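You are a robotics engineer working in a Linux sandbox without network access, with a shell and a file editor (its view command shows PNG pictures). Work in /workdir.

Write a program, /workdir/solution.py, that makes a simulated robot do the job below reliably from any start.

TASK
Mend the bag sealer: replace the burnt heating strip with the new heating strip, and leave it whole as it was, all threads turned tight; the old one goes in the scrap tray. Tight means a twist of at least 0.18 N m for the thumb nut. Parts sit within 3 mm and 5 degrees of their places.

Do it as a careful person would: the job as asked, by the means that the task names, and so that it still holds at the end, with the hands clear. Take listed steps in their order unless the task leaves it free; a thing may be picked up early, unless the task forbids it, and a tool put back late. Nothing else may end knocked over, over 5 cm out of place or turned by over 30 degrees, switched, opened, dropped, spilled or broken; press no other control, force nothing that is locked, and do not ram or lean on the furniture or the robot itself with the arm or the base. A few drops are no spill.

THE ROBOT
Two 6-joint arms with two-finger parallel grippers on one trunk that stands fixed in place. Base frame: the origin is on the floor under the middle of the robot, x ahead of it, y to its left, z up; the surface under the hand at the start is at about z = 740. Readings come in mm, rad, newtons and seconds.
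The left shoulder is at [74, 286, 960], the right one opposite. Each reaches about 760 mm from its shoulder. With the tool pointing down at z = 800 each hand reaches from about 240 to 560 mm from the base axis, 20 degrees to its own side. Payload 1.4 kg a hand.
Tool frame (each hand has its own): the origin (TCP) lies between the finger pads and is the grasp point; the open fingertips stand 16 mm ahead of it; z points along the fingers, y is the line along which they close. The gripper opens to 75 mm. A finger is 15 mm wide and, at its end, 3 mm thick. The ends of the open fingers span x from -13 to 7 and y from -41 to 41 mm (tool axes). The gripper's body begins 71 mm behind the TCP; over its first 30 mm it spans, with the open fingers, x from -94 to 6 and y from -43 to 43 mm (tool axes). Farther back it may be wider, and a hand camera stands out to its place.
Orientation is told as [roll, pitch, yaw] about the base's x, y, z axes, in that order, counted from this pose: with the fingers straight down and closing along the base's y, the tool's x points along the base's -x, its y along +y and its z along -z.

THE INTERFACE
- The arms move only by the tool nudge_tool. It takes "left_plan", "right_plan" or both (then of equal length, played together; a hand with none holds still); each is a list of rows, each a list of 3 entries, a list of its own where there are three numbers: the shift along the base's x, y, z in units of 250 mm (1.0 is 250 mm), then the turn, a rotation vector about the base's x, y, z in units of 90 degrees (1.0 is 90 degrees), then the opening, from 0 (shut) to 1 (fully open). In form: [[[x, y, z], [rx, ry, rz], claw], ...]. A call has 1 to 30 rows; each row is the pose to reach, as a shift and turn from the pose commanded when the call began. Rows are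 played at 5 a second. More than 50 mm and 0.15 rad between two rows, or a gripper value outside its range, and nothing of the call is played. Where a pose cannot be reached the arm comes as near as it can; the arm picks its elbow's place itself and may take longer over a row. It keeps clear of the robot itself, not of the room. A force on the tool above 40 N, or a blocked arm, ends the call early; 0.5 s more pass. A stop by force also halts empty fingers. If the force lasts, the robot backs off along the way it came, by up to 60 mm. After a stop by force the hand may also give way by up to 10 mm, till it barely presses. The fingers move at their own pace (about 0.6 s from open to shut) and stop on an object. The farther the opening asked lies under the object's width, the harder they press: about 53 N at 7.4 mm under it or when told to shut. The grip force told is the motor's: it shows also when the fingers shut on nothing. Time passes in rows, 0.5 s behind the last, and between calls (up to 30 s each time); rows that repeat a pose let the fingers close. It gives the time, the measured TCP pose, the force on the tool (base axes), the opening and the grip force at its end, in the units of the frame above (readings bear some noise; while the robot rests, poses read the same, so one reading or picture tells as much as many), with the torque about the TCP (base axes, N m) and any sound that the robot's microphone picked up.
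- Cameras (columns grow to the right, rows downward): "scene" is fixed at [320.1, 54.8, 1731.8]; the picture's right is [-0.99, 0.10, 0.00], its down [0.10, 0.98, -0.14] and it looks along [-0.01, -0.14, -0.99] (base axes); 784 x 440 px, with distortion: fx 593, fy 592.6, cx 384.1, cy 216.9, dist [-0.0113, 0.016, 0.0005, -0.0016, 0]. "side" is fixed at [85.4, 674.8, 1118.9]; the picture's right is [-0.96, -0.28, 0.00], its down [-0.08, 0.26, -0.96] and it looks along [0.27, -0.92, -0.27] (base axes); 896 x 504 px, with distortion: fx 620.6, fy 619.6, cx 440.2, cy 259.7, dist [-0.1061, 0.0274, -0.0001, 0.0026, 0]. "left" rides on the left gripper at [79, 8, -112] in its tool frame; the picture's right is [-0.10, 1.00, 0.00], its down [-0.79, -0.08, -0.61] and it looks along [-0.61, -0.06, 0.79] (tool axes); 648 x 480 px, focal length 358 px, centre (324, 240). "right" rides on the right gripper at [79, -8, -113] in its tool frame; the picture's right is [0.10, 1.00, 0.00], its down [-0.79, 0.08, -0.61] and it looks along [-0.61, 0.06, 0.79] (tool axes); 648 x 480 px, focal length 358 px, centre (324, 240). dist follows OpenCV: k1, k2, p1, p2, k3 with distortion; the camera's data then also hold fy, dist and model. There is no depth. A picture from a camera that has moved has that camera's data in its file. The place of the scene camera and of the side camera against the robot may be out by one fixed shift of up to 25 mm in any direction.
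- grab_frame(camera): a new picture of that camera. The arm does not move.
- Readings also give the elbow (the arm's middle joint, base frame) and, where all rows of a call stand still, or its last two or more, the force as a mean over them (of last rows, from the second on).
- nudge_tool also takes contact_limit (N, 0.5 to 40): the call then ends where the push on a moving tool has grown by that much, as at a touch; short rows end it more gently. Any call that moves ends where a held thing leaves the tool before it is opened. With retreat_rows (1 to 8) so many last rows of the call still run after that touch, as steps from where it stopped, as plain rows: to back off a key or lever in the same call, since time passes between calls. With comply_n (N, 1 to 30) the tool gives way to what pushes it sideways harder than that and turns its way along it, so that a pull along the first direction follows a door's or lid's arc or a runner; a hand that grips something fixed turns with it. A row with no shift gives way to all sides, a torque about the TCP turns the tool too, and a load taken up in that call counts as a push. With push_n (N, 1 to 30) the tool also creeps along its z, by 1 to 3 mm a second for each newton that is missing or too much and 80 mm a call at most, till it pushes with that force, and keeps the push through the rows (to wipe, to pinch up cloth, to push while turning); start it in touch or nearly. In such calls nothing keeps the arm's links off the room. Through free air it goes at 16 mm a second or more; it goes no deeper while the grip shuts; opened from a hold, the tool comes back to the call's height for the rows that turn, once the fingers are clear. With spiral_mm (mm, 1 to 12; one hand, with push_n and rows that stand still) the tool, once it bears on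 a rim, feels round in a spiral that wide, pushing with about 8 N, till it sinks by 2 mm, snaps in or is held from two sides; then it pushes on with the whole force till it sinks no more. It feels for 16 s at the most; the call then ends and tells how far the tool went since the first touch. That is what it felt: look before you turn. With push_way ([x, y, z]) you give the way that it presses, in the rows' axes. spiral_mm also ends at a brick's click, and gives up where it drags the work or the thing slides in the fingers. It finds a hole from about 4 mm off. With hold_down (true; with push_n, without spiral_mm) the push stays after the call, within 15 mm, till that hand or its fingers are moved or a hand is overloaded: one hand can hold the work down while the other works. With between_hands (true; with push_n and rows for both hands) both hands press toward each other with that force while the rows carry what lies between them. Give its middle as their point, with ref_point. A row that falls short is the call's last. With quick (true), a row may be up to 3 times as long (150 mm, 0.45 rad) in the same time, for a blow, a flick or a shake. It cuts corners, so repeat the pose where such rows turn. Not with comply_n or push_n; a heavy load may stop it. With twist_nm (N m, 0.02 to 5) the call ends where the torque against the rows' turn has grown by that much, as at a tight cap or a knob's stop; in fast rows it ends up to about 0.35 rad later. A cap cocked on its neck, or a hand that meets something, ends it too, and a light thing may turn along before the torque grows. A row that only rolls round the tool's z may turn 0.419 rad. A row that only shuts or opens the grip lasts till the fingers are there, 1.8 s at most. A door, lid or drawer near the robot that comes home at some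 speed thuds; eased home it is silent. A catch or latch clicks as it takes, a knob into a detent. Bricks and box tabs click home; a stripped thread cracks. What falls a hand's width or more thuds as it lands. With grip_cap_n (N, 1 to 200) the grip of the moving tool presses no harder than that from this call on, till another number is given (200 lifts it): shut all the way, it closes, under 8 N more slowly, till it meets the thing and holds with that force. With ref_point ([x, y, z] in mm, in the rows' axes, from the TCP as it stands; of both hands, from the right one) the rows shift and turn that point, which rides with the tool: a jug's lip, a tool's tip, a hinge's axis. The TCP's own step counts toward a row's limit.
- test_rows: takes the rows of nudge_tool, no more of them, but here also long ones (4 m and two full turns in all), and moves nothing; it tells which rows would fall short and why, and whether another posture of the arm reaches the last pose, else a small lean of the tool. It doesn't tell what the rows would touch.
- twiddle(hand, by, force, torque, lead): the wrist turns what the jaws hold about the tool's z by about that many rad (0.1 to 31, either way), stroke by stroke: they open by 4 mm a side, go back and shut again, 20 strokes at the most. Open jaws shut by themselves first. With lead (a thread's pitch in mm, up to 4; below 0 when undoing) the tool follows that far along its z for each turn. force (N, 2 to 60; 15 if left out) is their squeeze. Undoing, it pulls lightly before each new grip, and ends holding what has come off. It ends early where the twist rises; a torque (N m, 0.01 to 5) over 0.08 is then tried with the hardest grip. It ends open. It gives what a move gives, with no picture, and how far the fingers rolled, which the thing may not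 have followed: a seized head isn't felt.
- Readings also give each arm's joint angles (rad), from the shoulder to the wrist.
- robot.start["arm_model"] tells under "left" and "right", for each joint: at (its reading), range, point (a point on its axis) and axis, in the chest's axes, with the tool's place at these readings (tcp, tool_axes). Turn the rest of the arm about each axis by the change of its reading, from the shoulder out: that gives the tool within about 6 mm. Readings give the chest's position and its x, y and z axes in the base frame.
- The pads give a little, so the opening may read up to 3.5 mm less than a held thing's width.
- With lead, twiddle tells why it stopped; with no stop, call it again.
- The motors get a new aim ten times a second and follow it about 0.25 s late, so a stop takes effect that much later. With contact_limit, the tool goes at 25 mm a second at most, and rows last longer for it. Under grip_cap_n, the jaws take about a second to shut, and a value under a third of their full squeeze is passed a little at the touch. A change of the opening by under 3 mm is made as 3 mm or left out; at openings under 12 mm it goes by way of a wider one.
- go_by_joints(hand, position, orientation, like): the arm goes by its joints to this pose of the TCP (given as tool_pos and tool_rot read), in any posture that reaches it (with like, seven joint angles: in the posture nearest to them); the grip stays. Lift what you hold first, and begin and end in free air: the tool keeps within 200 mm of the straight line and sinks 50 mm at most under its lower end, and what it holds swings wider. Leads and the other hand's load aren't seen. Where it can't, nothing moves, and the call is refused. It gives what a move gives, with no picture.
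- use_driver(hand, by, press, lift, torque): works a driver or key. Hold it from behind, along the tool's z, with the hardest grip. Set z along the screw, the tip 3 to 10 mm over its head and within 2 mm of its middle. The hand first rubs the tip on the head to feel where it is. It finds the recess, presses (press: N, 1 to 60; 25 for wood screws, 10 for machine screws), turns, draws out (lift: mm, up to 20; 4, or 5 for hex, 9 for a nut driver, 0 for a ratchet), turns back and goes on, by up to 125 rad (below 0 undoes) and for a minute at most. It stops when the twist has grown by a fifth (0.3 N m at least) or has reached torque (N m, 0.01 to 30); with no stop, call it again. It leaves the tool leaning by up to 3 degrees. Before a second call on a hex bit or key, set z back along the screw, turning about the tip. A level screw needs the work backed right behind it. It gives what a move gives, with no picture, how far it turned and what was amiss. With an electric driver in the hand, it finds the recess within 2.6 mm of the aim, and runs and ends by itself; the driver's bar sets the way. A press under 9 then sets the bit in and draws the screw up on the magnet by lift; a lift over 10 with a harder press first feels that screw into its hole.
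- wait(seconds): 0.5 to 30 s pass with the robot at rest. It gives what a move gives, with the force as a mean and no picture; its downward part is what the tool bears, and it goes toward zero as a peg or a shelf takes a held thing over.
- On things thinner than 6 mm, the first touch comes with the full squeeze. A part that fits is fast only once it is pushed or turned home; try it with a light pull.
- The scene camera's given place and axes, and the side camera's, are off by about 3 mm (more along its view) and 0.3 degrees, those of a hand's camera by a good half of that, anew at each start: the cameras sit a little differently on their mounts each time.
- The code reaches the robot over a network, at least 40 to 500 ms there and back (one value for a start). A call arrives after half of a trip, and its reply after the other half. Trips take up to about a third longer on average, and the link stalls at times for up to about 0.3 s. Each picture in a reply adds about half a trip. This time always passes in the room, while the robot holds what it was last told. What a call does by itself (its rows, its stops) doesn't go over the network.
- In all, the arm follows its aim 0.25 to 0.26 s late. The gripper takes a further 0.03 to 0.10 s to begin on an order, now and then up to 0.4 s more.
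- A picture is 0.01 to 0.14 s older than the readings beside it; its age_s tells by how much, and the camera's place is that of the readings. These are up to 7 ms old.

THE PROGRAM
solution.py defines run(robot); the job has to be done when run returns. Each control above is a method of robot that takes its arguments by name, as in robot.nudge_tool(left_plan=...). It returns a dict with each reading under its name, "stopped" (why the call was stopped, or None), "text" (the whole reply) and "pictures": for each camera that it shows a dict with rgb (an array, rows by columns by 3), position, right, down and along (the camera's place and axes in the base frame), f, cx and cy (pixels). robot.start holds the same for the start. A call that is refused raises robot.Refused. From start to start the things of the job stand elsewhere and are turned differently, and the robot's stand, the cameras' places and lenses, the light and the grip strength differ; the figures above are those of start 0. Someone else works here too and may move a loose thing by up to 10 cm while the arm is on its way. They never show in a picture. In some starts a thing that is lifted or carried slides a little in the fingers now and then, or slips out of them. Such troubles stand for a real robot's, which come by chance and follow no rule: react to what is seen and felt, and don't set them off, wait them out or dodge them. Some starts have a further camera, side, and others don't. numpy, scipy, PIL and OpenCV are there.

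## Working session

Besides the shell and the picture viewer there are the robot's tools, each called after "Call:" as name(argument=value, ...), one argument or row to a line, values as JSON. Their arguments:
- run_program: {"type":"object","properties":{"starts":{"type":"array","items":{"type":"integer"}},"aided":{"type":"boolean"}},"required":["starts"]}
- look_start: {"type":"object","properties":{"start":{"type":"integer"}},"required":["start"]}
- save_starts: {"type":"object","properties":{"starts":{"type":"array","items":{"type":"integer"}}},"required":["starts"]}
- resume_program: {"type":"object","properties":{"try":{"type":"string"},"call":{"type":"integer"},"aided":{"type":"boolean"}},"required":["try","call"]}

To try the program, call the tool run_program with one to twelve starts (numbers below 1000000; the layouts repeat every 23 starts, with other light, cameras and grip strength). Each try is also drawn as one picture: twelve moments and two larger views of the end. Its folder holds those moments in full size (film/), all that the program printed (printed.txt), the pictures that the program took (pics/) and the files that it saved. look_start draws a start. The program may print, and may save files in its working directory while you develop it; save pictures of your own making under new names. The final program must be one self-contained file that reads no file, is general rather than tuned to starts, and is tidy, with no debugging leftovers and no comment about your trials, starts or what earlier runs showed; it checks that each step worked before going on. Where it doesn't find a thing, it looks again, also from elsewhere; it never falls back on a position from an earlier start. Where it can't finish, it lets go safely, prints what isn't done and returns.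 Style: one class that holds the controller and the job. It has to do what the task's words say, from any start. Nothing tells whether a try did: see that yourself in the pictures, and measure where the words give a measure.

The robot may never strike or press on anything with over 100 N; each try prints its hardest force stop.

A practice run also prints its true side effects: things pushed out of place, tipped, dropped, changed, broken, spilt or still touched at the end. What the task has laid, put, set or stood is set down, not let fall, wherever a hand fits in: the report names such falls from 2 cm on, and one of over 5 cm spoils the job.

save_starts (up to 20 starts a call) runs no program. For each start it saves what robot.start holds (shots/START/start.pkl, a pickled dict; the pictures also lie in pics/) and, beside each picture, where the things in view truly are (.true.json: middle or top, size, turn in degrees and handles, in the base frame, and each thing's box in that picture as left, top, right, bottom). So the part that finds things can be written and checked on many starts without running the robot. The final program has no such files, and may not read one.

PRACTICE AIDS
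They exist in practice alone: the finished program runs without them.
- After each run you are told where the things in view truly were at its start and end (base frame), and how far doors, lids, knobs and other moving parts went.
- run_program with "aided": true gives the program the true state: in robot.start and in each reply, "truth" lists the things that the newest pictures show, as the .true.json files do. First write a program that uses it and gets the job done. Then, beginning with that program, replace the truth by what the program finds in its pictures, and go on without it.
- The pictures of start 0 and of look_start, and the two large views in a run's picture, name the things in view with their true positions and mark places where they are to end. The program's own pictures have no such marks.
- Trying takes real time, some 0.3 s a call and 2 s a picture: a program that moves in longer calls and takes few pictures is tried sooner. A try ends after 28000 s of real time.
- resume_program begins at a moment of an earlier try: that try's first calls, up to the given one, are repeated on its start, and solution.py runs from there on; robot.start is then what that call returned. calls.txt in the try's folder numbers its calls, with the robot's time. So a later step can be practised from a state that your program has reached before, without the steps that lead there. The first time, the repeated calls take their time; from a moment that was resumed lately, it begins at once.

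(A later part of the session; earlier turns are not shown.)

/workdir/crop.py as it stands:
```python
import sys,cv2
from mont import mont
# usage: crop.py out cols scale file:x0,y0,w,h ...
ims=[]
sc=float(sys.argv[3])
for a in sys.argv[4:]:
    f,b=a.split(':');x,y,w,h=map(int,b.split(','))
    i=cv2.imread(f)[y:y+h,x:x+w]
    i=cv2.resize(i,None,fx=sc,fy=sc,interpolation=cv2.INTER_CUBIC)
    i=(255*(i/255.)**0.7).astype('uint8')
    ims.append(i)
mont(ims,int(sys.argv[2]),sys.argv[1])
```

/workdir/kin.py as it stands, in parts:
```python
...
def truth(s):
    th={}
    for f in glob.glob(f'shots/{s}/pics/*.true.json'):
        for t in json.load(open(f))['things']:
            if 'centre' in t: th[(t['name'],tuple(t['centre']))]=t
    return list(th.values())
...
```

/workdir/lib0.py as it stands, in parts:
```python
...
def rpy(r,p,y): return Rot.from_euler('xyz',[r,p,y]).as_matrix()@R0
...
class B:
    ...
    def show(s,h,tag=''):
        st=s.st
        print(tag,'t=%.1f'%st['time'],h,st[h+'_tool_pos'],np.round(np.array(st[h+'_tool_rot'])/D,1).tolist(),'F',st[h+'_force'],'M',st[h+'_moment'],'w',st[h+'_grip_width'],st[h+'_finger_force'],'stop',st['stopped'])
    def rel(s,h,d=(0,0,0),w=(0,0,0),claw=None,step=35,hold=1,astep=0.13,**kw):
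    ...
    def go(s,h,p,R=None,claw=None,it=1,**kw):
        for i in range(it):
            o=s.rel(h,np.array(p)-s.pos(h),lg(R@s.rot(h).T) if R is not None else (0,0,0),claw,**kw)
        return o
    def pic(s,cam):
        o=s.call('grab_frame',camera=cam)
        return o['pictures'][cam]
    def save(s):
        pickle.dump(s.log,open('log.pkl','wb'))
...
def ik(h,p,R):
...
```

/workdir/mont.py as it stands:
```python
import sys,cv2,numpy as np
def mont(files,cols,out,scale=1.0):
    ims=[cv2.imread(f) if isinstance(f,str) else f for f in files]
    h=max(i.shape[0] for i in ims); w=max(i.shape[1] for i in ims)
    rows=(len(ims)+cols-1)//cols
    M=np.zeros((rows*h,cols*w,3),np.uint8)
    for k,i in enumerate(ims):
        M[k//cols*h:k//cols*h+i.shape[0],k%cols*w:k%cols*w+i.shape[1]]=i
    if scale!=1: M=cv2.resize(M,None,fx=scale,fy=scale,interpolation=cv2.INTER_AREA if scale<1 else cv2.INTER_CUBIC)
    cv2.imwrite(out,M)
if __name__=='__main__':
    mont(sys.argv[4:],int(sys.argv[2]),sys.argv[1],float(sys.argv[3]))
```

```bash
cd /workdir; R=$(ls -d runs/* | tail -1); echo $R; head -24 $R/printed.txt | cut -c1-150; echo ...; sed -n 52,80p $R/printed.txt | cut -c1-150
```

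```text
runs/006_start2
[5.08423264e-01 2.18166246e-01 1.50476722e+00 1.42118703e+00
 3.68917837e-03 5.06422602e-01 9.97333798e+01] [0.508, 0.218, 0.0, 1.506, 1.419, 1.567, 0.506]
 t=5.5 right [456.2, -157.8, 871.1] [0.1, 0.0, 20.1] F [1.2, 0.0, 0.6] M [0.03, 0.0, 0.02] w 44.9 0.1 stop None
nut [ 454.2650176  -158.92314847  843.        ]
 t=7.0 right [455.8, -158.3, 848.6] [-0.1, 0.1, 20.1] F [0.3, -0.8, 1.2] M [0.0, -0.02, -0.01] w 44.9 0.0 stop None
[ 3.45193174e-01  8.41716446e-01  1.15657809e+00  1.14528648e+00
 -2.01157986e-03 -5.80682588e-03  5.32140282e+01] [0.346, 0.841, 0.0, 1.159, 1.143, 1.573, -0.005]
 t=10.0 right [455.3, -160.4, 844.3] [-0.1, 0.2, -48.4] F [1.4, -0.1, 0.0] M [-0.02, 0.04, 0.01] w 35.1 0.0 stop None
A t=12.7 right [457.4, -154.1, 847.2] [-0.9, -0.6, 88.6] F [-0.8, 0.7, 0.2] M [-0.05, 0.05, -0.01] w 24.4 30.9 stop None
[([446.0, -79.0, 803.0], -88.0, 0), ([445.0, 57.0, 836.0], -88.0, 0), ([454.0, -159.0, 836.0], 48.0, 0)]
B t=15.1 right [456.0, -160.2, 844.6] [-0.5, 0.4, -48.6] F [0.7, 0.3, 0.1] M [0.0, 0.0, 0.0] w 35.5 0.0 stop None
A t=17.5 right [458.0, -153.1, 847.3] [-0.9, -0.7, 88.5] F [1.8, 2.0, 1.8] M [-0.03, 0.35, -0.04] w 23.7 29.0 stop None
[([446.0, -79.0, 803.0], -88.0, 0), ([445.0, 57.0, 836.0], -88.0, 0), ([454.0, -159.0, 837.0], -172.0, 0)]
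B t=19.9 right [455.1, -160.9, 844.4] [-0.3, 0.5, -48.6] F [1.3, 0.8, 0.4] M [0.02, 0.03, 0.03] w 34.9 0.0 stop None
A t=22.3 right [457.7, -153.1, 847.7] [-1.0, -0.5, 88.4] F [1.3, 2.3, 2.0] M [-0.04, 0.19, -0.03] w 24.6 30.3 stop None
[([446.0, -80.0, 803.0], -88.0, 0), ([445.0, 57.0, 836.0], -88.0, 0), ([454.0, -159.0, 837.0], -32.0, 0)]
B t=24.7 right [454.6, -160.7, 844.2] [-0.4, 0.4, -48.6] F [-1.7, 0.2, -0.3] M [0.05, -0.03, -0.02] w 35.5 0.0 stop None
A t=27.1 right [457.7, -153.9, 848.1] [-1.0, -0.3, 88.4] F [0.7, 1.7, 3.9] M [0.03, 0.03, 0.03] w 24.1 30.5 stop None
[([446.0, -80.0, 803.0], -88.0, 0), ([445.0, 57.0, 836.0], -88.0, 0), ([454.0, -159.0, 837.0], 104.0, 0)]
B t=29.5 right [455.0, -159.7, 845.3] [-0.3, 0.3, -48.7] F [0.9, 0.2, 0.5] M [0.03, 0.04, 0.01] w 35.1 0.2 stop None
A t=31.9 right [457.7, -154.0, 848.2] [-0.9, -0.7, 88.4] F [-0.2, 1.5, 1.2] M [-0.01, -0.19, -0.01] w 24.1 29.7 stop None
[([446.0, -80.0, 803.0], -88.0, 0), ([445.0, 57.0, 836.0], -88.0, 0), ([454.0, -159.0, 837.0], -117.0, 0)]
B t=34.3 right [454.7, -160.5, 845.4] [-0.3, 0.4, -48.7] F [1.6, 0.9, 0.5] M [0.03, 0.01, -0.01] w 35.3 0.2 stop None
A t=36.7 right [457.8, -154.1, 848.4] [-0.7, -0.2, 88.2] F [0.2, 1.0, 1.9] M [0.04, -0.03, 0.01] w 24.6 30.1 stop None
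...
[([446.0, -80.0, 803.0], -88.0, 0), ([445.0, 57.0, 836.0], -88.0, 0), ([454.0, -159.0, 840.0], -176.0, 0)]
B t=82.3 right [456.1, -160.6, 848.3] [-0.4, 0.5, -48.6] F [0.1, 0.2, 0.2] M [-0.04, 0.0, -0.02] w 35.3 0.0 stop None
A t=84.7 right [458.0, -153.5, 851.8] [-0.4, -0.4, 88.5] F [0.4, 1.3, 1.3] M [-0.01, 0.01, 0.02] w 24.6 31.1 stop None
[([446.0, -80.0, 803.0], -88.0, 0), ([445.0, 57.0, 836.0], -88.0, 0), ([454.0, -160.0, 841.0], -39.0, 1)]
B t=87.1 right [456.2, -160.1, 849.3] [-0.4, 0.3, -48.6] F [1.7, 0.1, -0.1] M [0.0, 0.02, 0.03] w 34.6 0.0 stop None
A t=89.5 right [457.9, -153.5, 852.4] [-0.4, -0.5, 88.7] F [0.9, 1.7, 1.2] M [-0.04, -0.01, 0.02] w 23.7 29.9 stop None
[([446.0, -80.0, 803.0], -88.0, 0), ([445.0, 56.0, 836.0], -88.0, 0), ([453.0, -160.0, 841.0], 100.0, 4)]
B t=91.9 right [456.2, -160.3, 848.7] [-0.6, 0.5, -48.6] F [-0.1, 0.4, 0.5] M [0.04, -0.03, 0.0] w 34.9 0.1 stop None
A t=94.3 right [457.7, -153.4, 851.5] [-0.4, -0.6, 88.8] F [0.5, 0.9, 1.2] M [0.0, -0.01, 0.04] w 24.6 30.5 stop None
[([446.0, -80.0, 803.0], -88.0, 0), ([445.0, 56.0, 836.0], -88.0, 0), ([454.0, -160.0, 841.0], -124.0, 4)]
 t=95.9 right [453.8, -156.1, 861.6] [0.7, 0.0, 88.8] F [0.2, 0.4, -0.8] M [0.01, -0.02, -0.01] w 24.6 30.9 stop None
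[([446.0, -80.0, 803.0], -88.0, 0), ([445.0, 56.0, 836.0], -88.0, 0), ([449.0, -162.0, 851.0], -124.0, 4)]
 t=97.1 right [455.8, -156.3, 893.7] [0.6, -0.1, 88.7] F [0.4, 0.9, 0.6] M [0.02, -0.01, -0.02] w 24.6 30.7 stop None
 t=103.1 right [328.1, -231.5, 757.5] [-0.2, 0.4, 89.9] F [0.5, 0.2, -0.3] M [0.01, 0.05, 0.01] w 24.6 30.6 stop stopped in row 9 (right hand): the fo
[([446.0, -80.0, 803.0], -88.0, 0), ([445.0, 56.0, 836.0], -88.0, 0), ([324.0, -238.0, 748.0], -123.0, 3)]
 t=114.7 left [442.3, 57.9, 866.6] [0.1, -15.1, -32.2] F [0.5, -0.7, 0.2] M [0.02, 0.0, 0.05] w 44.9 0.0 stop None
nut [448.06096702  53.96611083 843.        ]
 t=116.0 left [445.2, 55.2, 850.4] [0.1, -14.8, -32.2] F [-0.7, 0.7, 0.4] M [0.02, 0.0, -0.01] w 44.9 0.0 stop None
[-5.66854552e-01  7.18037669e-01  1.35280916e+00  8.12758124e-01
  3.23859916e-03 -4.69390086e-03  7.77923394e+01] [0.567, 0.717, 0.0, 1.354, 0.812, 1.574, 0.003]
 t=118.3 left [446.5, 58.4, 849.9] [0.3, -14.7, -77.8] F [0.3, -0.6, -0.3] M [-0.02, 0.01, 0.01] w 35.1 0.1 stop None
A t=120.5 left [444.5, 57.3, 850.2] [0.6, -15.0, 13.0] F [0.3, 0.9, -0.4] M [-0.09, 0.06, -0.02] w 24.1 30.2 stop None
[([446.0, -80.0, 803.0], -88.0, 0), ([445.0, 56.0, 836.0], 2.0, 0), ([324.0, -238.0, 747.0], -123.0, 0)]
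B t=122.5 left [446.1, 57.7, 850.7] [0.5, -14.9, -77.9] F [-1.3, 0.7, -1.0] M [-0.01, -0.02, -0.04] w 35.1 0.0 stop None
A t=124.5 left [444.5, 56.9, 850.8] [0.4, -15.5, 13.0] F [-0.3, -1.3, 1.1] M [0.3, -0.05, -0.06] w 23.9 31.0 stop None
[([446.0, -80.0, 803.0], -88.0, 0), ([445.0, 56.0, 836.0], 92.0, 0), ([324.0, -238.0, 747.0], -123.0, 0)]
B t=126.5 left [446.7, 55.9, 852.0] [0.4, -14.8, -78.0] F [0.1, -0.7, 1.1] M [0.03, 0.02, -0.04] w 35.1 0.1 stop None
A t=128.6 left [445.6, 56.6, 851.6] [0.5, -15.5, 13.1] F [-1.0, 1.1, 0.9] M [0.17, -0.08, -0.03] w 23.9 30.1 stop None
[([446.0, -80.0, 803.0], -88.0, 0), ([445.0, 56.0, 836.0], -178.0, 0), ([324.0, -238.0, 747.0], -123.0, 0)]
```

```bash
cd /workdir; cat > e5.py <<'E'
def info(o,names): return [(t['name'][:5],t['centre'],t['yaw'],t['tilt']) for t in o['truth'] if t['name'] in names and 'centre' in t]
def run(robot):
    b=B(robot)
    b.claw={'left':.6,'right':.6}
    rear=np.array([453.5,-160,0.]);front=np.array([444.5,56,0.]); u=(front-rear)/216; Z=np.array([0,0,1.])
    R=rpy(0,0,92.4*D); RL=rpy(0,0,-87.6*D)
    def views(tag):
        b.go('left',front+Z*900-u*20,RL); b.go('left',front+Z*860-u*30,RL); b.pic('left')
        b.go('left',front+Z*850+[-25,0,0],rpy(0,-35*D,-10*D)); b.pic('left')
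        b.go('left',[330,200,980],RL)
    views('cover')
    b.go('right',rear+Z*900+u*50,R); b.go('right',rear+Z*862+u*50,R); b.pic('right')
    b.go('right',rear+Z*836+u*50,R,it=2,step=8); b.pic('right'); b.show('right')
    b.rel('right',claw=0.1); b.show('right'); b.pic('right')
    o=b.rel('right',[0,0,25],step=3,contact_limit=10); b.show('right'); b.pic('right'); print(info(o,['strip cover','burnt heating strip']))
    b.rel('right',[0,0,40]); b.pic('right')
    b.go('right',[345,-120,900],R); b.go('right',[345,-120,770],R)
    o=b.rel('right',[0,0,-25],step=3,contact_limit=5); b.show('right'); print(info(o,['strip cover']))
    b.rel('right',claw=0.5); b.rel('right',[0,0,40]); b.pic('right'); b.rel('right',[0,0,110])
    b.go('right',[330,-250,980],R)
    views('strip')
    b.go('right',rear+Z*900+u*50,R); b.go('right',rear+Z*862+u*50,R); b.pic('right')
    b.go('right',rear+Z*835+u*50,R,it=2,step=8); b.pic('right'); b.show('right')
    b.rel('right',claw=0.0); b.show('right'); b.pic('right')
    o=b.rel('right',[0,0,25],step=3,contact_limit=10); b.show('right'); b.pic('right'); print(info(o,['burnt heating strip']))
    b.rel('right',[0,0,40]); b.pic('right')
    b.go('right',[330,-250,980],R)
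    views('bare')
    b.pic('scene');b.pic('side')
    b.save()
E
cat lib0.py e5.py > solution.py
```

```text
(no output)
```

Call:
resume_program(
  try="006_start2",
  call=127,
  aided=true,
)

```text
start 2: the program ran to its end; ended at 310 s after 53 calls; force stops 0; side effects: strip burnt is still touched; picture: runs/007_start2/film.png
truly, at the start (base frame, mm): bag sealer middle [446.0, -79.0, 803.0], turned -88.0 degrees; new heating strip middle [237.0, -75.0, 748.0], turned -92.0 degrees; strip cover middle [449.0, -51.0, 823.0], turned -88.0 degrees; thumb nut middle [445.0, 57.0, 836.0], turned -88.0 degrees; thumb nut middle [454.0, -159.0, 836.0], turned -88.0 degrees; burnt heating strip middle [449.0, -51.0, 821.0], turned -88.0 degrees; scrap tray top [366.0, 228.0, 744.0], turned -161.0 degrees; sealer arm middle [461.0, -353.0, 958.0], turned to 140.0 degrees (shut 0.0, open 140.0); spares tray middle [232.0, -75.0, 748.0], turned -92.0 degrees; scrap tray middle [366.0, 228.0, 748.0], turned -161.0 degrees; bag sealer leaflet middle [673.0, -18.0, 873.0], turned -95.0 degrees
truly, at the end (base frame, mm): bag sealer middle [446.0, -79.0, 803.0], turned -87.0 degrees; new heating strip middle [236.0, -75.0, 748.0], turned -92.0 degrees; strip cover middle [344.0, -59.0, 745.0], turned -91.0 degrees; thumb nut middle [317.0, 61.0, 747.0], turned 13.0 degrees; thumb nut middle [324.0, -238.0, 747.0], turned -123.0 degrees; burnt heating strip middle [329.0, -189.0, 968.0], turned -92.0 degrees; scrap tray top [366.0, 228.0, 744.0], turned -161.0 degrees; sealer arm middle [462.0, -353.0, 958.0], turned to 140.0 degrees (shut 0.0, open 140.0); scrap tray middle [366.0, 228.0, 748.0], turned -161.0 degrees; spares tray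 middle [230.0, -75.0, 748.0], turned -92.0 degrees; bag sealer leaflet middle [673.0, -18.0, 873.0], turned -95.0 degrees
truly, parts that move: sealer arm turns from 0 (shut) to 140 (open) degrees: 140 at the start, 140 to 140 on the way, 140 at the end
 t=258.2 right [450.3, -109.4, 835.5] [0.1, 0.1, 92.4] F [0.1, -0.2, 0.1] M [0.0, -0.01, -0.01] w 44.5 0.1 stop None
 t=259.8 right [454.0, -108.9, 835.7] [-0.4, 0.0, 93.9] F [-0.3, 0.0, -0.2] M [0.0, -0.03, 0.35] w 23.7 51.3 stop None
 t=262.5 right [450.6, -110.0, 853.6] [0.6, 0.5, 93.0] F [0.7, -1.3, -1.1] M [-0.04, 0.01, 0.0] w 23.5 51.0 stop None
[('strip', [447.0, -52.0, 841.0], -90.0, 2), ('burnt', [449.0, -51.0, 821.0], -88.0, 0)]
 t=269.6 right [346.1, -116.3, 757.5] [-0.9, -1.5, 92.5] F [0.5, 0.0, -1.0] M [0.06, -0.01, 0.0] w 23.3 51.4 stop stopped in row 9 (right hand): the force on the tool changed by as much as was asked; the commanded pose now lies on the row's line, as far along as the tool got
[('strip', [344.0, -59.0, 746.0], -91.0, 0)]
 t=291.9 right [452.6, -108.6, 835.2] [-0.2, 0.0, 92.3] F [0.1, 0.8, 2.5] M [0.0, -0.01, 0.01] w 37.6 0.1 stop None
 t=293.2 right [454.2, -108.0, 834.9] [-0.4, 0.0, 93.8] F [0.5, 0.8, 1.5] M [0.02, -0.03, 0.38] w 13.2 51.0 stop None
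 t=296.0 right [453.4, -108.4, 849.0] [0.1, 0.3, 94.3] F [1.0, -0.3, -1.2] M [-0.03, -0.03, 0.38] w 13.2 51.3 stop None
[('burnt', [448.0, -51.0, 835.0], -88.0, 1)]
```

```bash
cd /workdir; R=$(ls -d runs/* | tail -1); echo $R; ls $R/pics/*png | xargs -n1 basename | tr '\n' ' '
```

```text
runs/007_start2
160_left.png 162_left.png 167_right.png 170_right.png 172_right.png 174_right.png 176_right.png 183_right.png 188_left.png 191_left.png 195_right.png 198_right.png 200_right.png 202_right.png 204_right.png 209_left.png 211_left.png 213_scene.png 214_side.png 
```

```bash
cd /workdir; P=runs/007_start2/pics; C=204,0,240,340; python3 crop.py v/a.png 5 1.6 $P/160_left.png:$C $P/167_right.png:$C $P/172_right.png:$C $P/174_right.png:$C $P/183_right.png:$C $P/195_right.png:$C $P/200_right.png:$C $P/202_right.png:$C $P/204_right.png:$C $P/209_left.png:$C;  python3 crop.py v/b.png 3 5 $P/162_left.png:260,130,120,110 $P/191_left.png:260,130,120,110 $P/211_left.png:260,130,120,110
```

```text
(no output)
```

View /workdir/v/a.png

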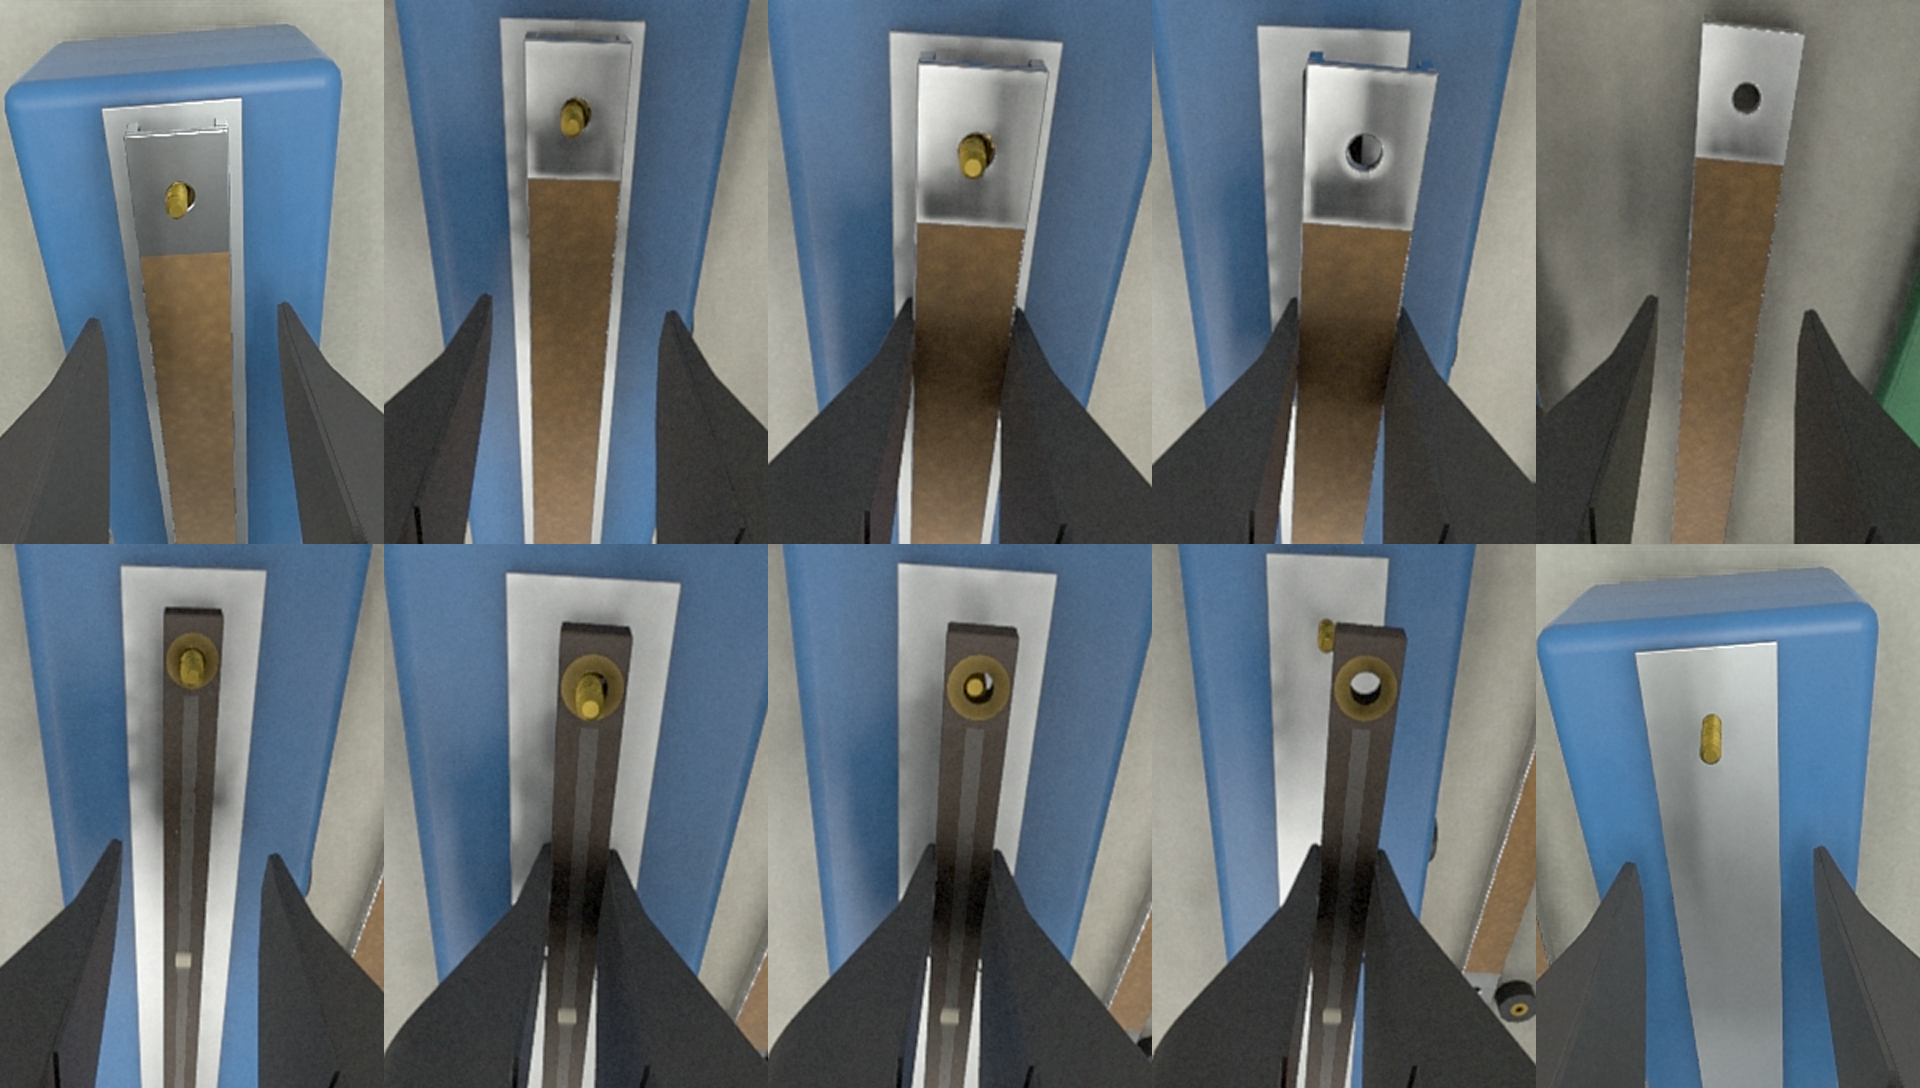

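View /workdir/v/b.png

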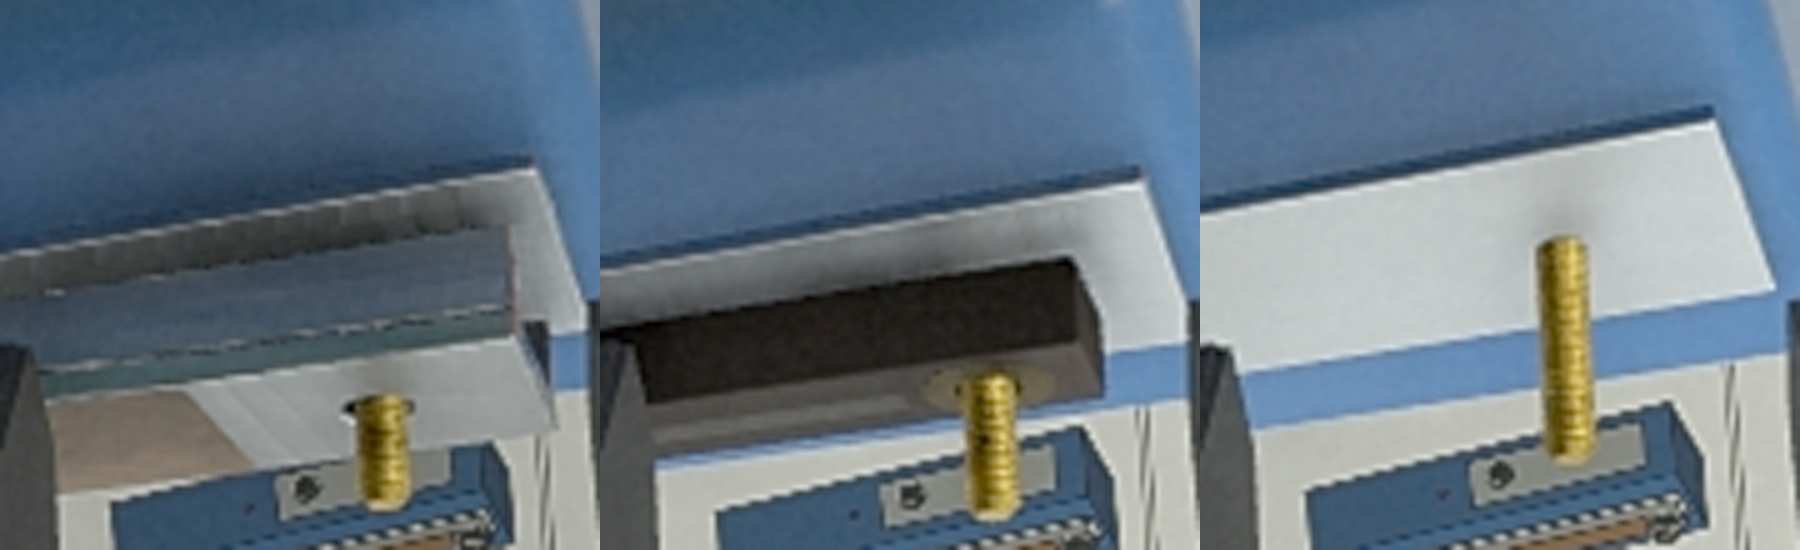

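```bash
cd /workdir
cat > fit0.py <<'E'
import json,numpy as np,cv2
from scipy.spatial.transform import Rotation as Rot
from scipy.optimize import least_squares
def load(f):
    c=json.load(open(f+'.json'));c={k:(np.array(v) if isinstance(v,list) else v) for k,v in c.items()}
    c['rgb']=cv2.imread(f+'.png')[...,::-1].copy();return c
def ortho(c,T,z,xr,yr,res):
    xs=np.arange(*xr,res);ys=np.arange(*yr,res);X,Y=np.meshgrid(xs,ys)
    p=np.stack([X,Y,np.full_like(X,z)],-1)@T[:3,:3].T+T[:3,3]-c['position']
    d=p@c['along'];x=(p@c['right'])/d;y=(p@c['down'])/d
    if 'dist' in c:
        k=c['dist'];r2=x*x+y*y;g=1+k[0]*r2+k[1]*r2*r2
        x,y=x*g+2*k[2]*x*y+k[3]*(r2+2*x*x),y*g+k[2]*(r2+2*y*y)+2*k[3]*x*y
    return cv2.remap(c['rgb'],(c['cx']+c['f']*x).astype('f4'),(c['cy']+c.get('fy',c['f'])*y).astype('f4'),cv2.INTER_CUBIC)
E
python3 - <<'E'
from fit0 import *
from mont import mont
ims=[]
for s in range(23):
    for h in('left','right'):
        c=load(f'shots/{s}/pics/000_{h}')
        if s<12 and h=='right':
            i=c['rgb'][...,::-1]
            a=np.hstack([i[165:215,205:255],i[180:230,395:445]]); a=cv2.resize(a,None,fx=4,fy=4,interpolation=cv2.INTER_CUBIC); a=(255*(a/255.)**.6).astype('u1')
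            for x in(100,300): cv2.drawMarker(a,(x,70),(0,0,255),0,200,1)
            ims.append(a)
mont(ims,4,'v/a.png')
E
```

```text
(no output)
```

View /workdir/v/a.png

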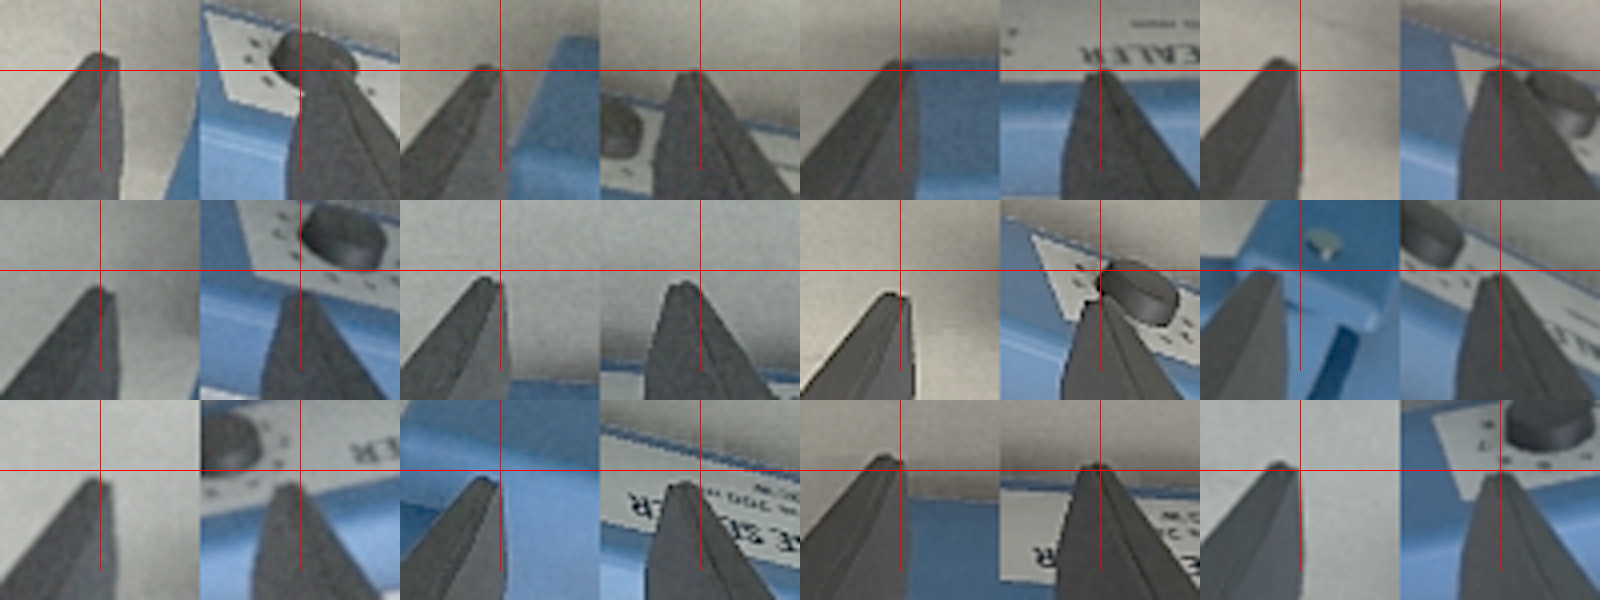

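```bash
cd /workdir; mkdir -p src; cat > vis0.py <<'E'
import json,numpy as np,cv2
from scipy.spatial.transform import Rotation
from fit0 import load
DEG=np.pi/180
def turn(v): return Rotation.from_rotvec(v).as_matrix()
def frame(p=(0,0,0),R=None):
    T=np.eye(4);T[:3,3]=p
    if R is not None:T[:3,:3]=R
    return T
def flat(p,yaw): return frame(p,turn([0,0,yaw]))
def apply(T,P): return np.asarray(P,float)@T[:3,:3].T+T[:3,3]
def cam(c):
    R=np.column_stack([c['right'],c['down'],c['along']]);U,_,V=np.linalg.svd(R);return frame(c['position'],U@V)
def proj(c,P):
    q=apply(np.linalg.inv(cam(c)),P);return np.stack([c['cx']+c['f']*q[...,0]/q[...,2],c['cy']+c['f']*q[...,1]/q[...,2]],-1)
def line(a,b,col,step=3.):
    a,b=np.array(a,float),np.array(b,float);L=np.linalg.norm(b-a);n=max(2,int(L/step))
    P=a+(b-a)*((np.arange(n)+.5)/n)[:,None]
    return np.hstack([P,np.tile((b-a)/L,(n,1)),np.tile(col,(n,1))])
def rect(a,b,z,col):
    return np.vstack([line((-a+1,-b,z),(a-1,-b,z),col),line((a,-b+1,z),(a,b-1,z),col,1.5),line((a-1,b,z),(-a+1,b,z),col),line((-a,b-1,z),(-a,-b+1,z),col,1.5)])
def circle(c,r,col,n=24):
    t=np.arange(n)*2*np.pi/n
    return np.column_stack([c[0]+r*np.cos(t),c[1]+r*np.sin(t),np.full(n,c[2]),-np.sin(t),np.cos(t),np.zeros(n),np.tile(col,(n,1))])
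def measure(c,E,T,reach):
    img=c.setdefault('smooth',cv2.GaussianBlur(c['rgb'].astype('f4'),(0,0),.7))
    P=apply(T,E[:,:3]);u=proj(c,P);t=proj(c,P+.5*E[:,3:6]@T[:3,:3].T)-u;t/=np.linalg.norm(t,axis=1)[:,None]+1e-9
    n=np.column_stack([-t[:,1],t[:,0]])
    s=np.arange(-reach-1,reach+1.01,.5)
    prof=0
    for k in(-1,0,1):
        g=(u[:,None]+n[:,None]*s[None,:,None]+k*t[:,None]).astype('f4')
        prof=prof+cv2.remap(img,g[...,0],g[...,1],cv2.INTER_CUBIC,borderMode=cv2.BORDER_REPLICATE)/3
    f=(prof*E[:,None,6:9]).sum(-1);d=f[:,:-2]-f[:,2:];s=s[1:-1]
    i=np.argmax(d[:,1:-1]*np.exp(-.3*(s[1:-1]/reach)**2),1)+1;k=np.arange(len(E))
    a,b,e=d[k,i-1],d[k,i],d[k,i+1];off=s[i]+.5*np.clip(.5*(a-e)/np.minimum(a-2*b+e,-1e-6),-1,1)
    h,w=img.shape[:2]
    ok=(b>5)&(u[:,0]>3)&(u[:,0]<w-4)&(u[:,1]>3)&(u[:,1]<h-4)&(b>=a-.3)&(b>=e-.3)
    return u,n,off,ok,b
def fit(c,E,T0,sig=(5,5,5,.06,.06,.06),reaches=(12,8,5,3,2,2),mask=None,about=None):
    T=T0.copy();o=T0[:3,3] if about is None else about;x=np.zeros(6);sig=np.array(sig,float)
    def pose(x): return frame(o+x[:3],turn(x[3:]))@frame(-o)@T0
    for r in reaches:
        u,n,off,ok,b=measure(c,E,pose(x),r)
        if mask is not None: ok&=~mask[np.clip(u[:,1].astype(int),0,479),np.clip(u[:,0].astype(int),0,647)]
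        tgt=(u*n).sum(1)+off
        for it in range(4):
            f=lambda x:(proj(c,apply(pose(x),E[:,:3]))*n).sum(1)-tgt
            res=f(x);J=np.column_stack([(f(x+np.eye(6)[j]*1e-4)-res)/1e-4 for j in range(6)])
            w=ok/(1+(res/(r*.2*(2 if it<1 else 1)))**2)**2/(.25*r)**2
            H=J.T@(J*w[:,None])+np.diag(sig**-2.)
            x=x-np.linalg.solve(H,J.T@(w*res)+x/sig**2)
    res=f(x)
    return pose(x),dict(res=res,ok=ok,u=u,n=n,x=x,sd=np.sqrt(np.diag(np.linalg.inv(H))),b=b)
def draw(c,E,T,info=None,sc=2):
    im=cv2.resize(c['rgb'][...,::-1],None,fx=sc,fy=sc,interpolation=cv2.INTER_CUBIC)
    u=(proj(c,apply(T,E[:,:3]))+.5)*sc-.5
    for i,p in enumerate(u):
        good=info is None or (info['ok'][i] and abs(info['res'][i])<.7)
        if abs(p).max()<5000: cv2.circle(im,(int(p[0]*16),int(p[1]*16)),14,(0,255,0) if good else (0,0,255),-1,cv2.LINE_AA,4)
    return im
E
cat > dims.py <<'E'
from vis0 import *
from fit0 import ortho
from mont import mont
RAIL=(1.,0,-.5);BRASS=(.5,.5,-1);BROWN=(1,0,-1)
S=flat((449.3,-51,0),92.3*DEG)
ims=[]
for f,sgn in (('runs/003_start2/pics/006_right',-1),('runs/003_start2/pics/009_right',-1),('runs/003_start2/pics/013_right',-1),('runs/003_start2/pics/018_right',1)):
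    c=load(f)
    E=np.vstack([rect(127,17,817,RAIL),rect(93,11.5,829,BROWN),circle((108,0,843),5.5,BRASS),circle((-108,0,843),5.5,BRASS)])
    T,i=fit(c,E,S,about=apply(S,(108*sgn,0,830)))
    print(np.round(i['x'][:3],1),np.round(i['x'][3:]/DEG,1),np.round(i['sd'][3:]/DEG,2),np.median(abs(i['res'][i['ok']])))
    ims.append(draw(c,E,T,i)[:760,300:1296])
mont(ims,2,'v/a.png')
E
python3 dims.py
```

```text
[ 1.8 -1.3 -5.9] [-0.3  3.5  1.6] [0.19 0.34 0.09] 0.4296055900399267
[ 1.4  0.3 -4.8] [0.4 2.5 1.1] [0.31 0.36 0.12] 0.34096969434835955
[-2.8  1.5  4.7] [  2.2 -12.5   6.7] [0.2  0.25 0.21] 0.24511732976770872
[-4.5  4.8 -2.1] [-0.8 -1.4  4. ] [0.25 0.17 0.02] 0.09447519992193065
```

View /workdir/v/a.png

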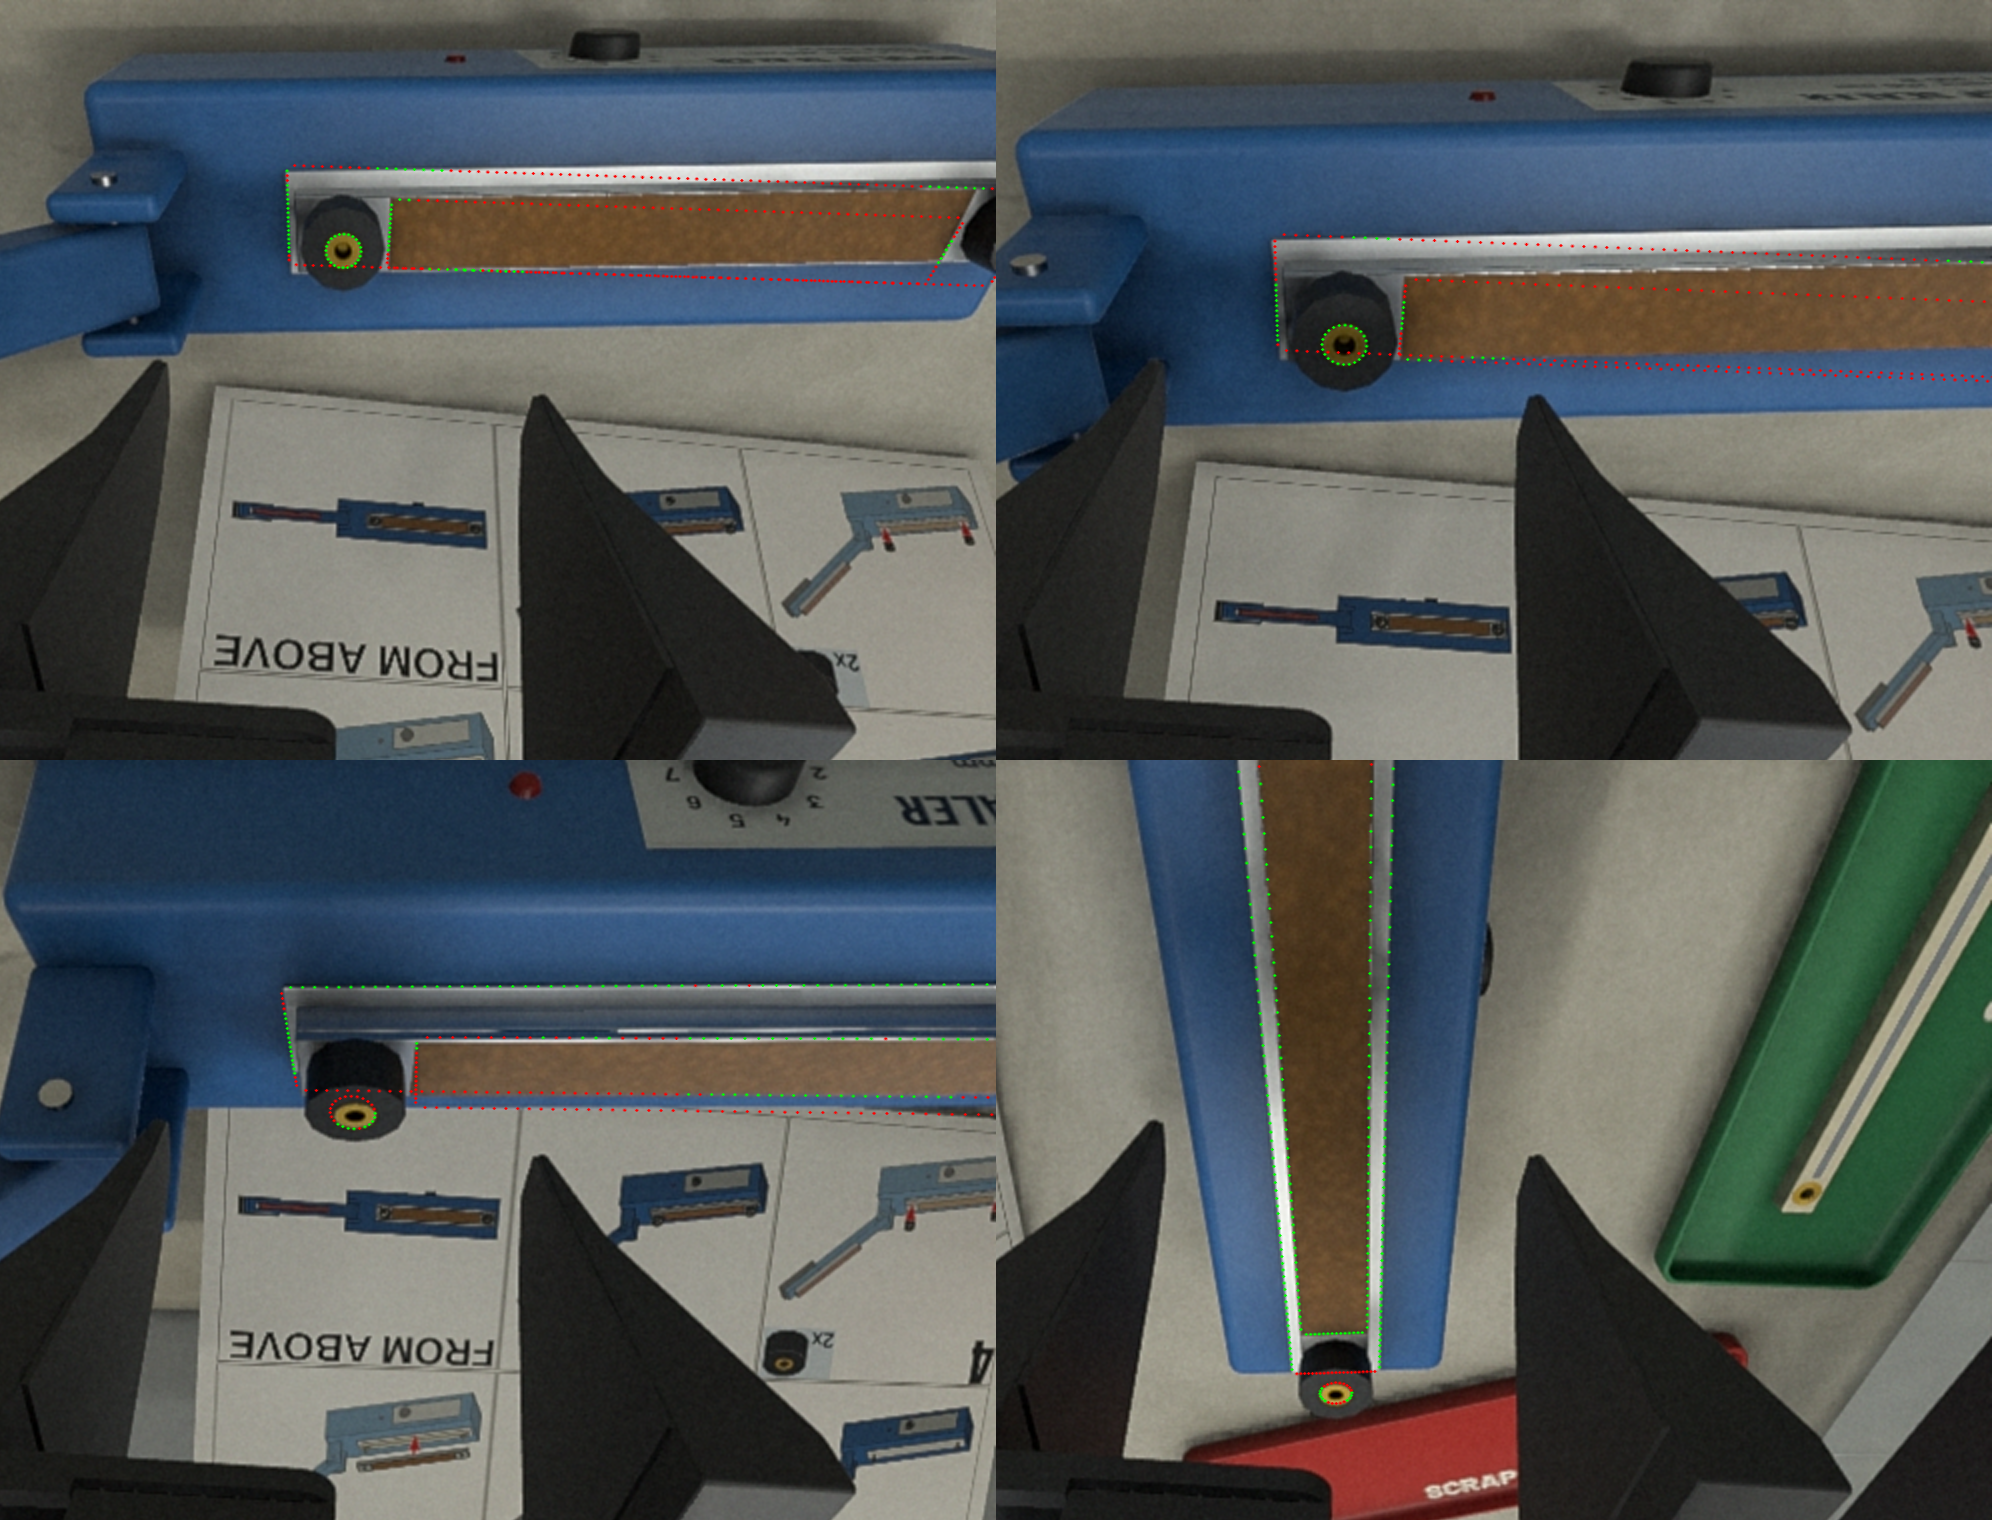

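```bash
cd /workdir; cat > e6.py <<'E'
def run(robot):
    b=B(robot)
    T=[t for t in robot.start['truth'] if 'centre' in t]
    ns=sorted([np.array(t['centre']) for t in T if t['name']=='thumb nut'],key=lambda p:p[1])
    u=(ns[1]-ns[0])/216; ya=np.arctan2(u[1],u[0]); Z=np.array([0,0,1.])
    b.go('left',[230,380,990]); b.go('right',[230,-330,990]); b.pic('scene')
    for h in('right','left'):
        s=1 if h=='left' else -1
        n=ns[1] if h=='left' else ns[0]
        az=np.arctan2(n[1]-300*s,n[0]-60); yb=ya if h=='right' else ya-np.pi
        b.go(h,[280,150*s,950],rpy(0,0,az),claw=.6)
        P=[(n+Z*70,az,15),(n+Z*35,az,15),(n+Z*35,az+.8,15),(n+Z*35,az-.8,15),(n+Z*35,az,30),(n+Z*35,az,0),(n+Z*35-s*u*45,yb,0),(n+Z*25-s*u*45,yb,0),(n+Z*35-s*u*20,yb,20),(n+Z*60-s*u*100,yb,0)]
        if h=='right': P+=[(ns[1]+Z*40,np.arctan2(ns[1][1]+300,ns[1][0]-60),30)]
        for p,y,l in P:
            R=rpy(0,-l*D,y); q=ik(h,p,R)
            if q is None or abs(q[3])>1.5 or q[6]<4 or abs(q[5])>2: continue
            b.go(h,p,R); b.pic(h)
        b.rel(h,[-100,0,50])
        b.go(h,[230,350*s,990],rpy(0,0,0))
    b.save()
E
cat lib0.py e6.py > solution.py
```

```text
(no output)
```

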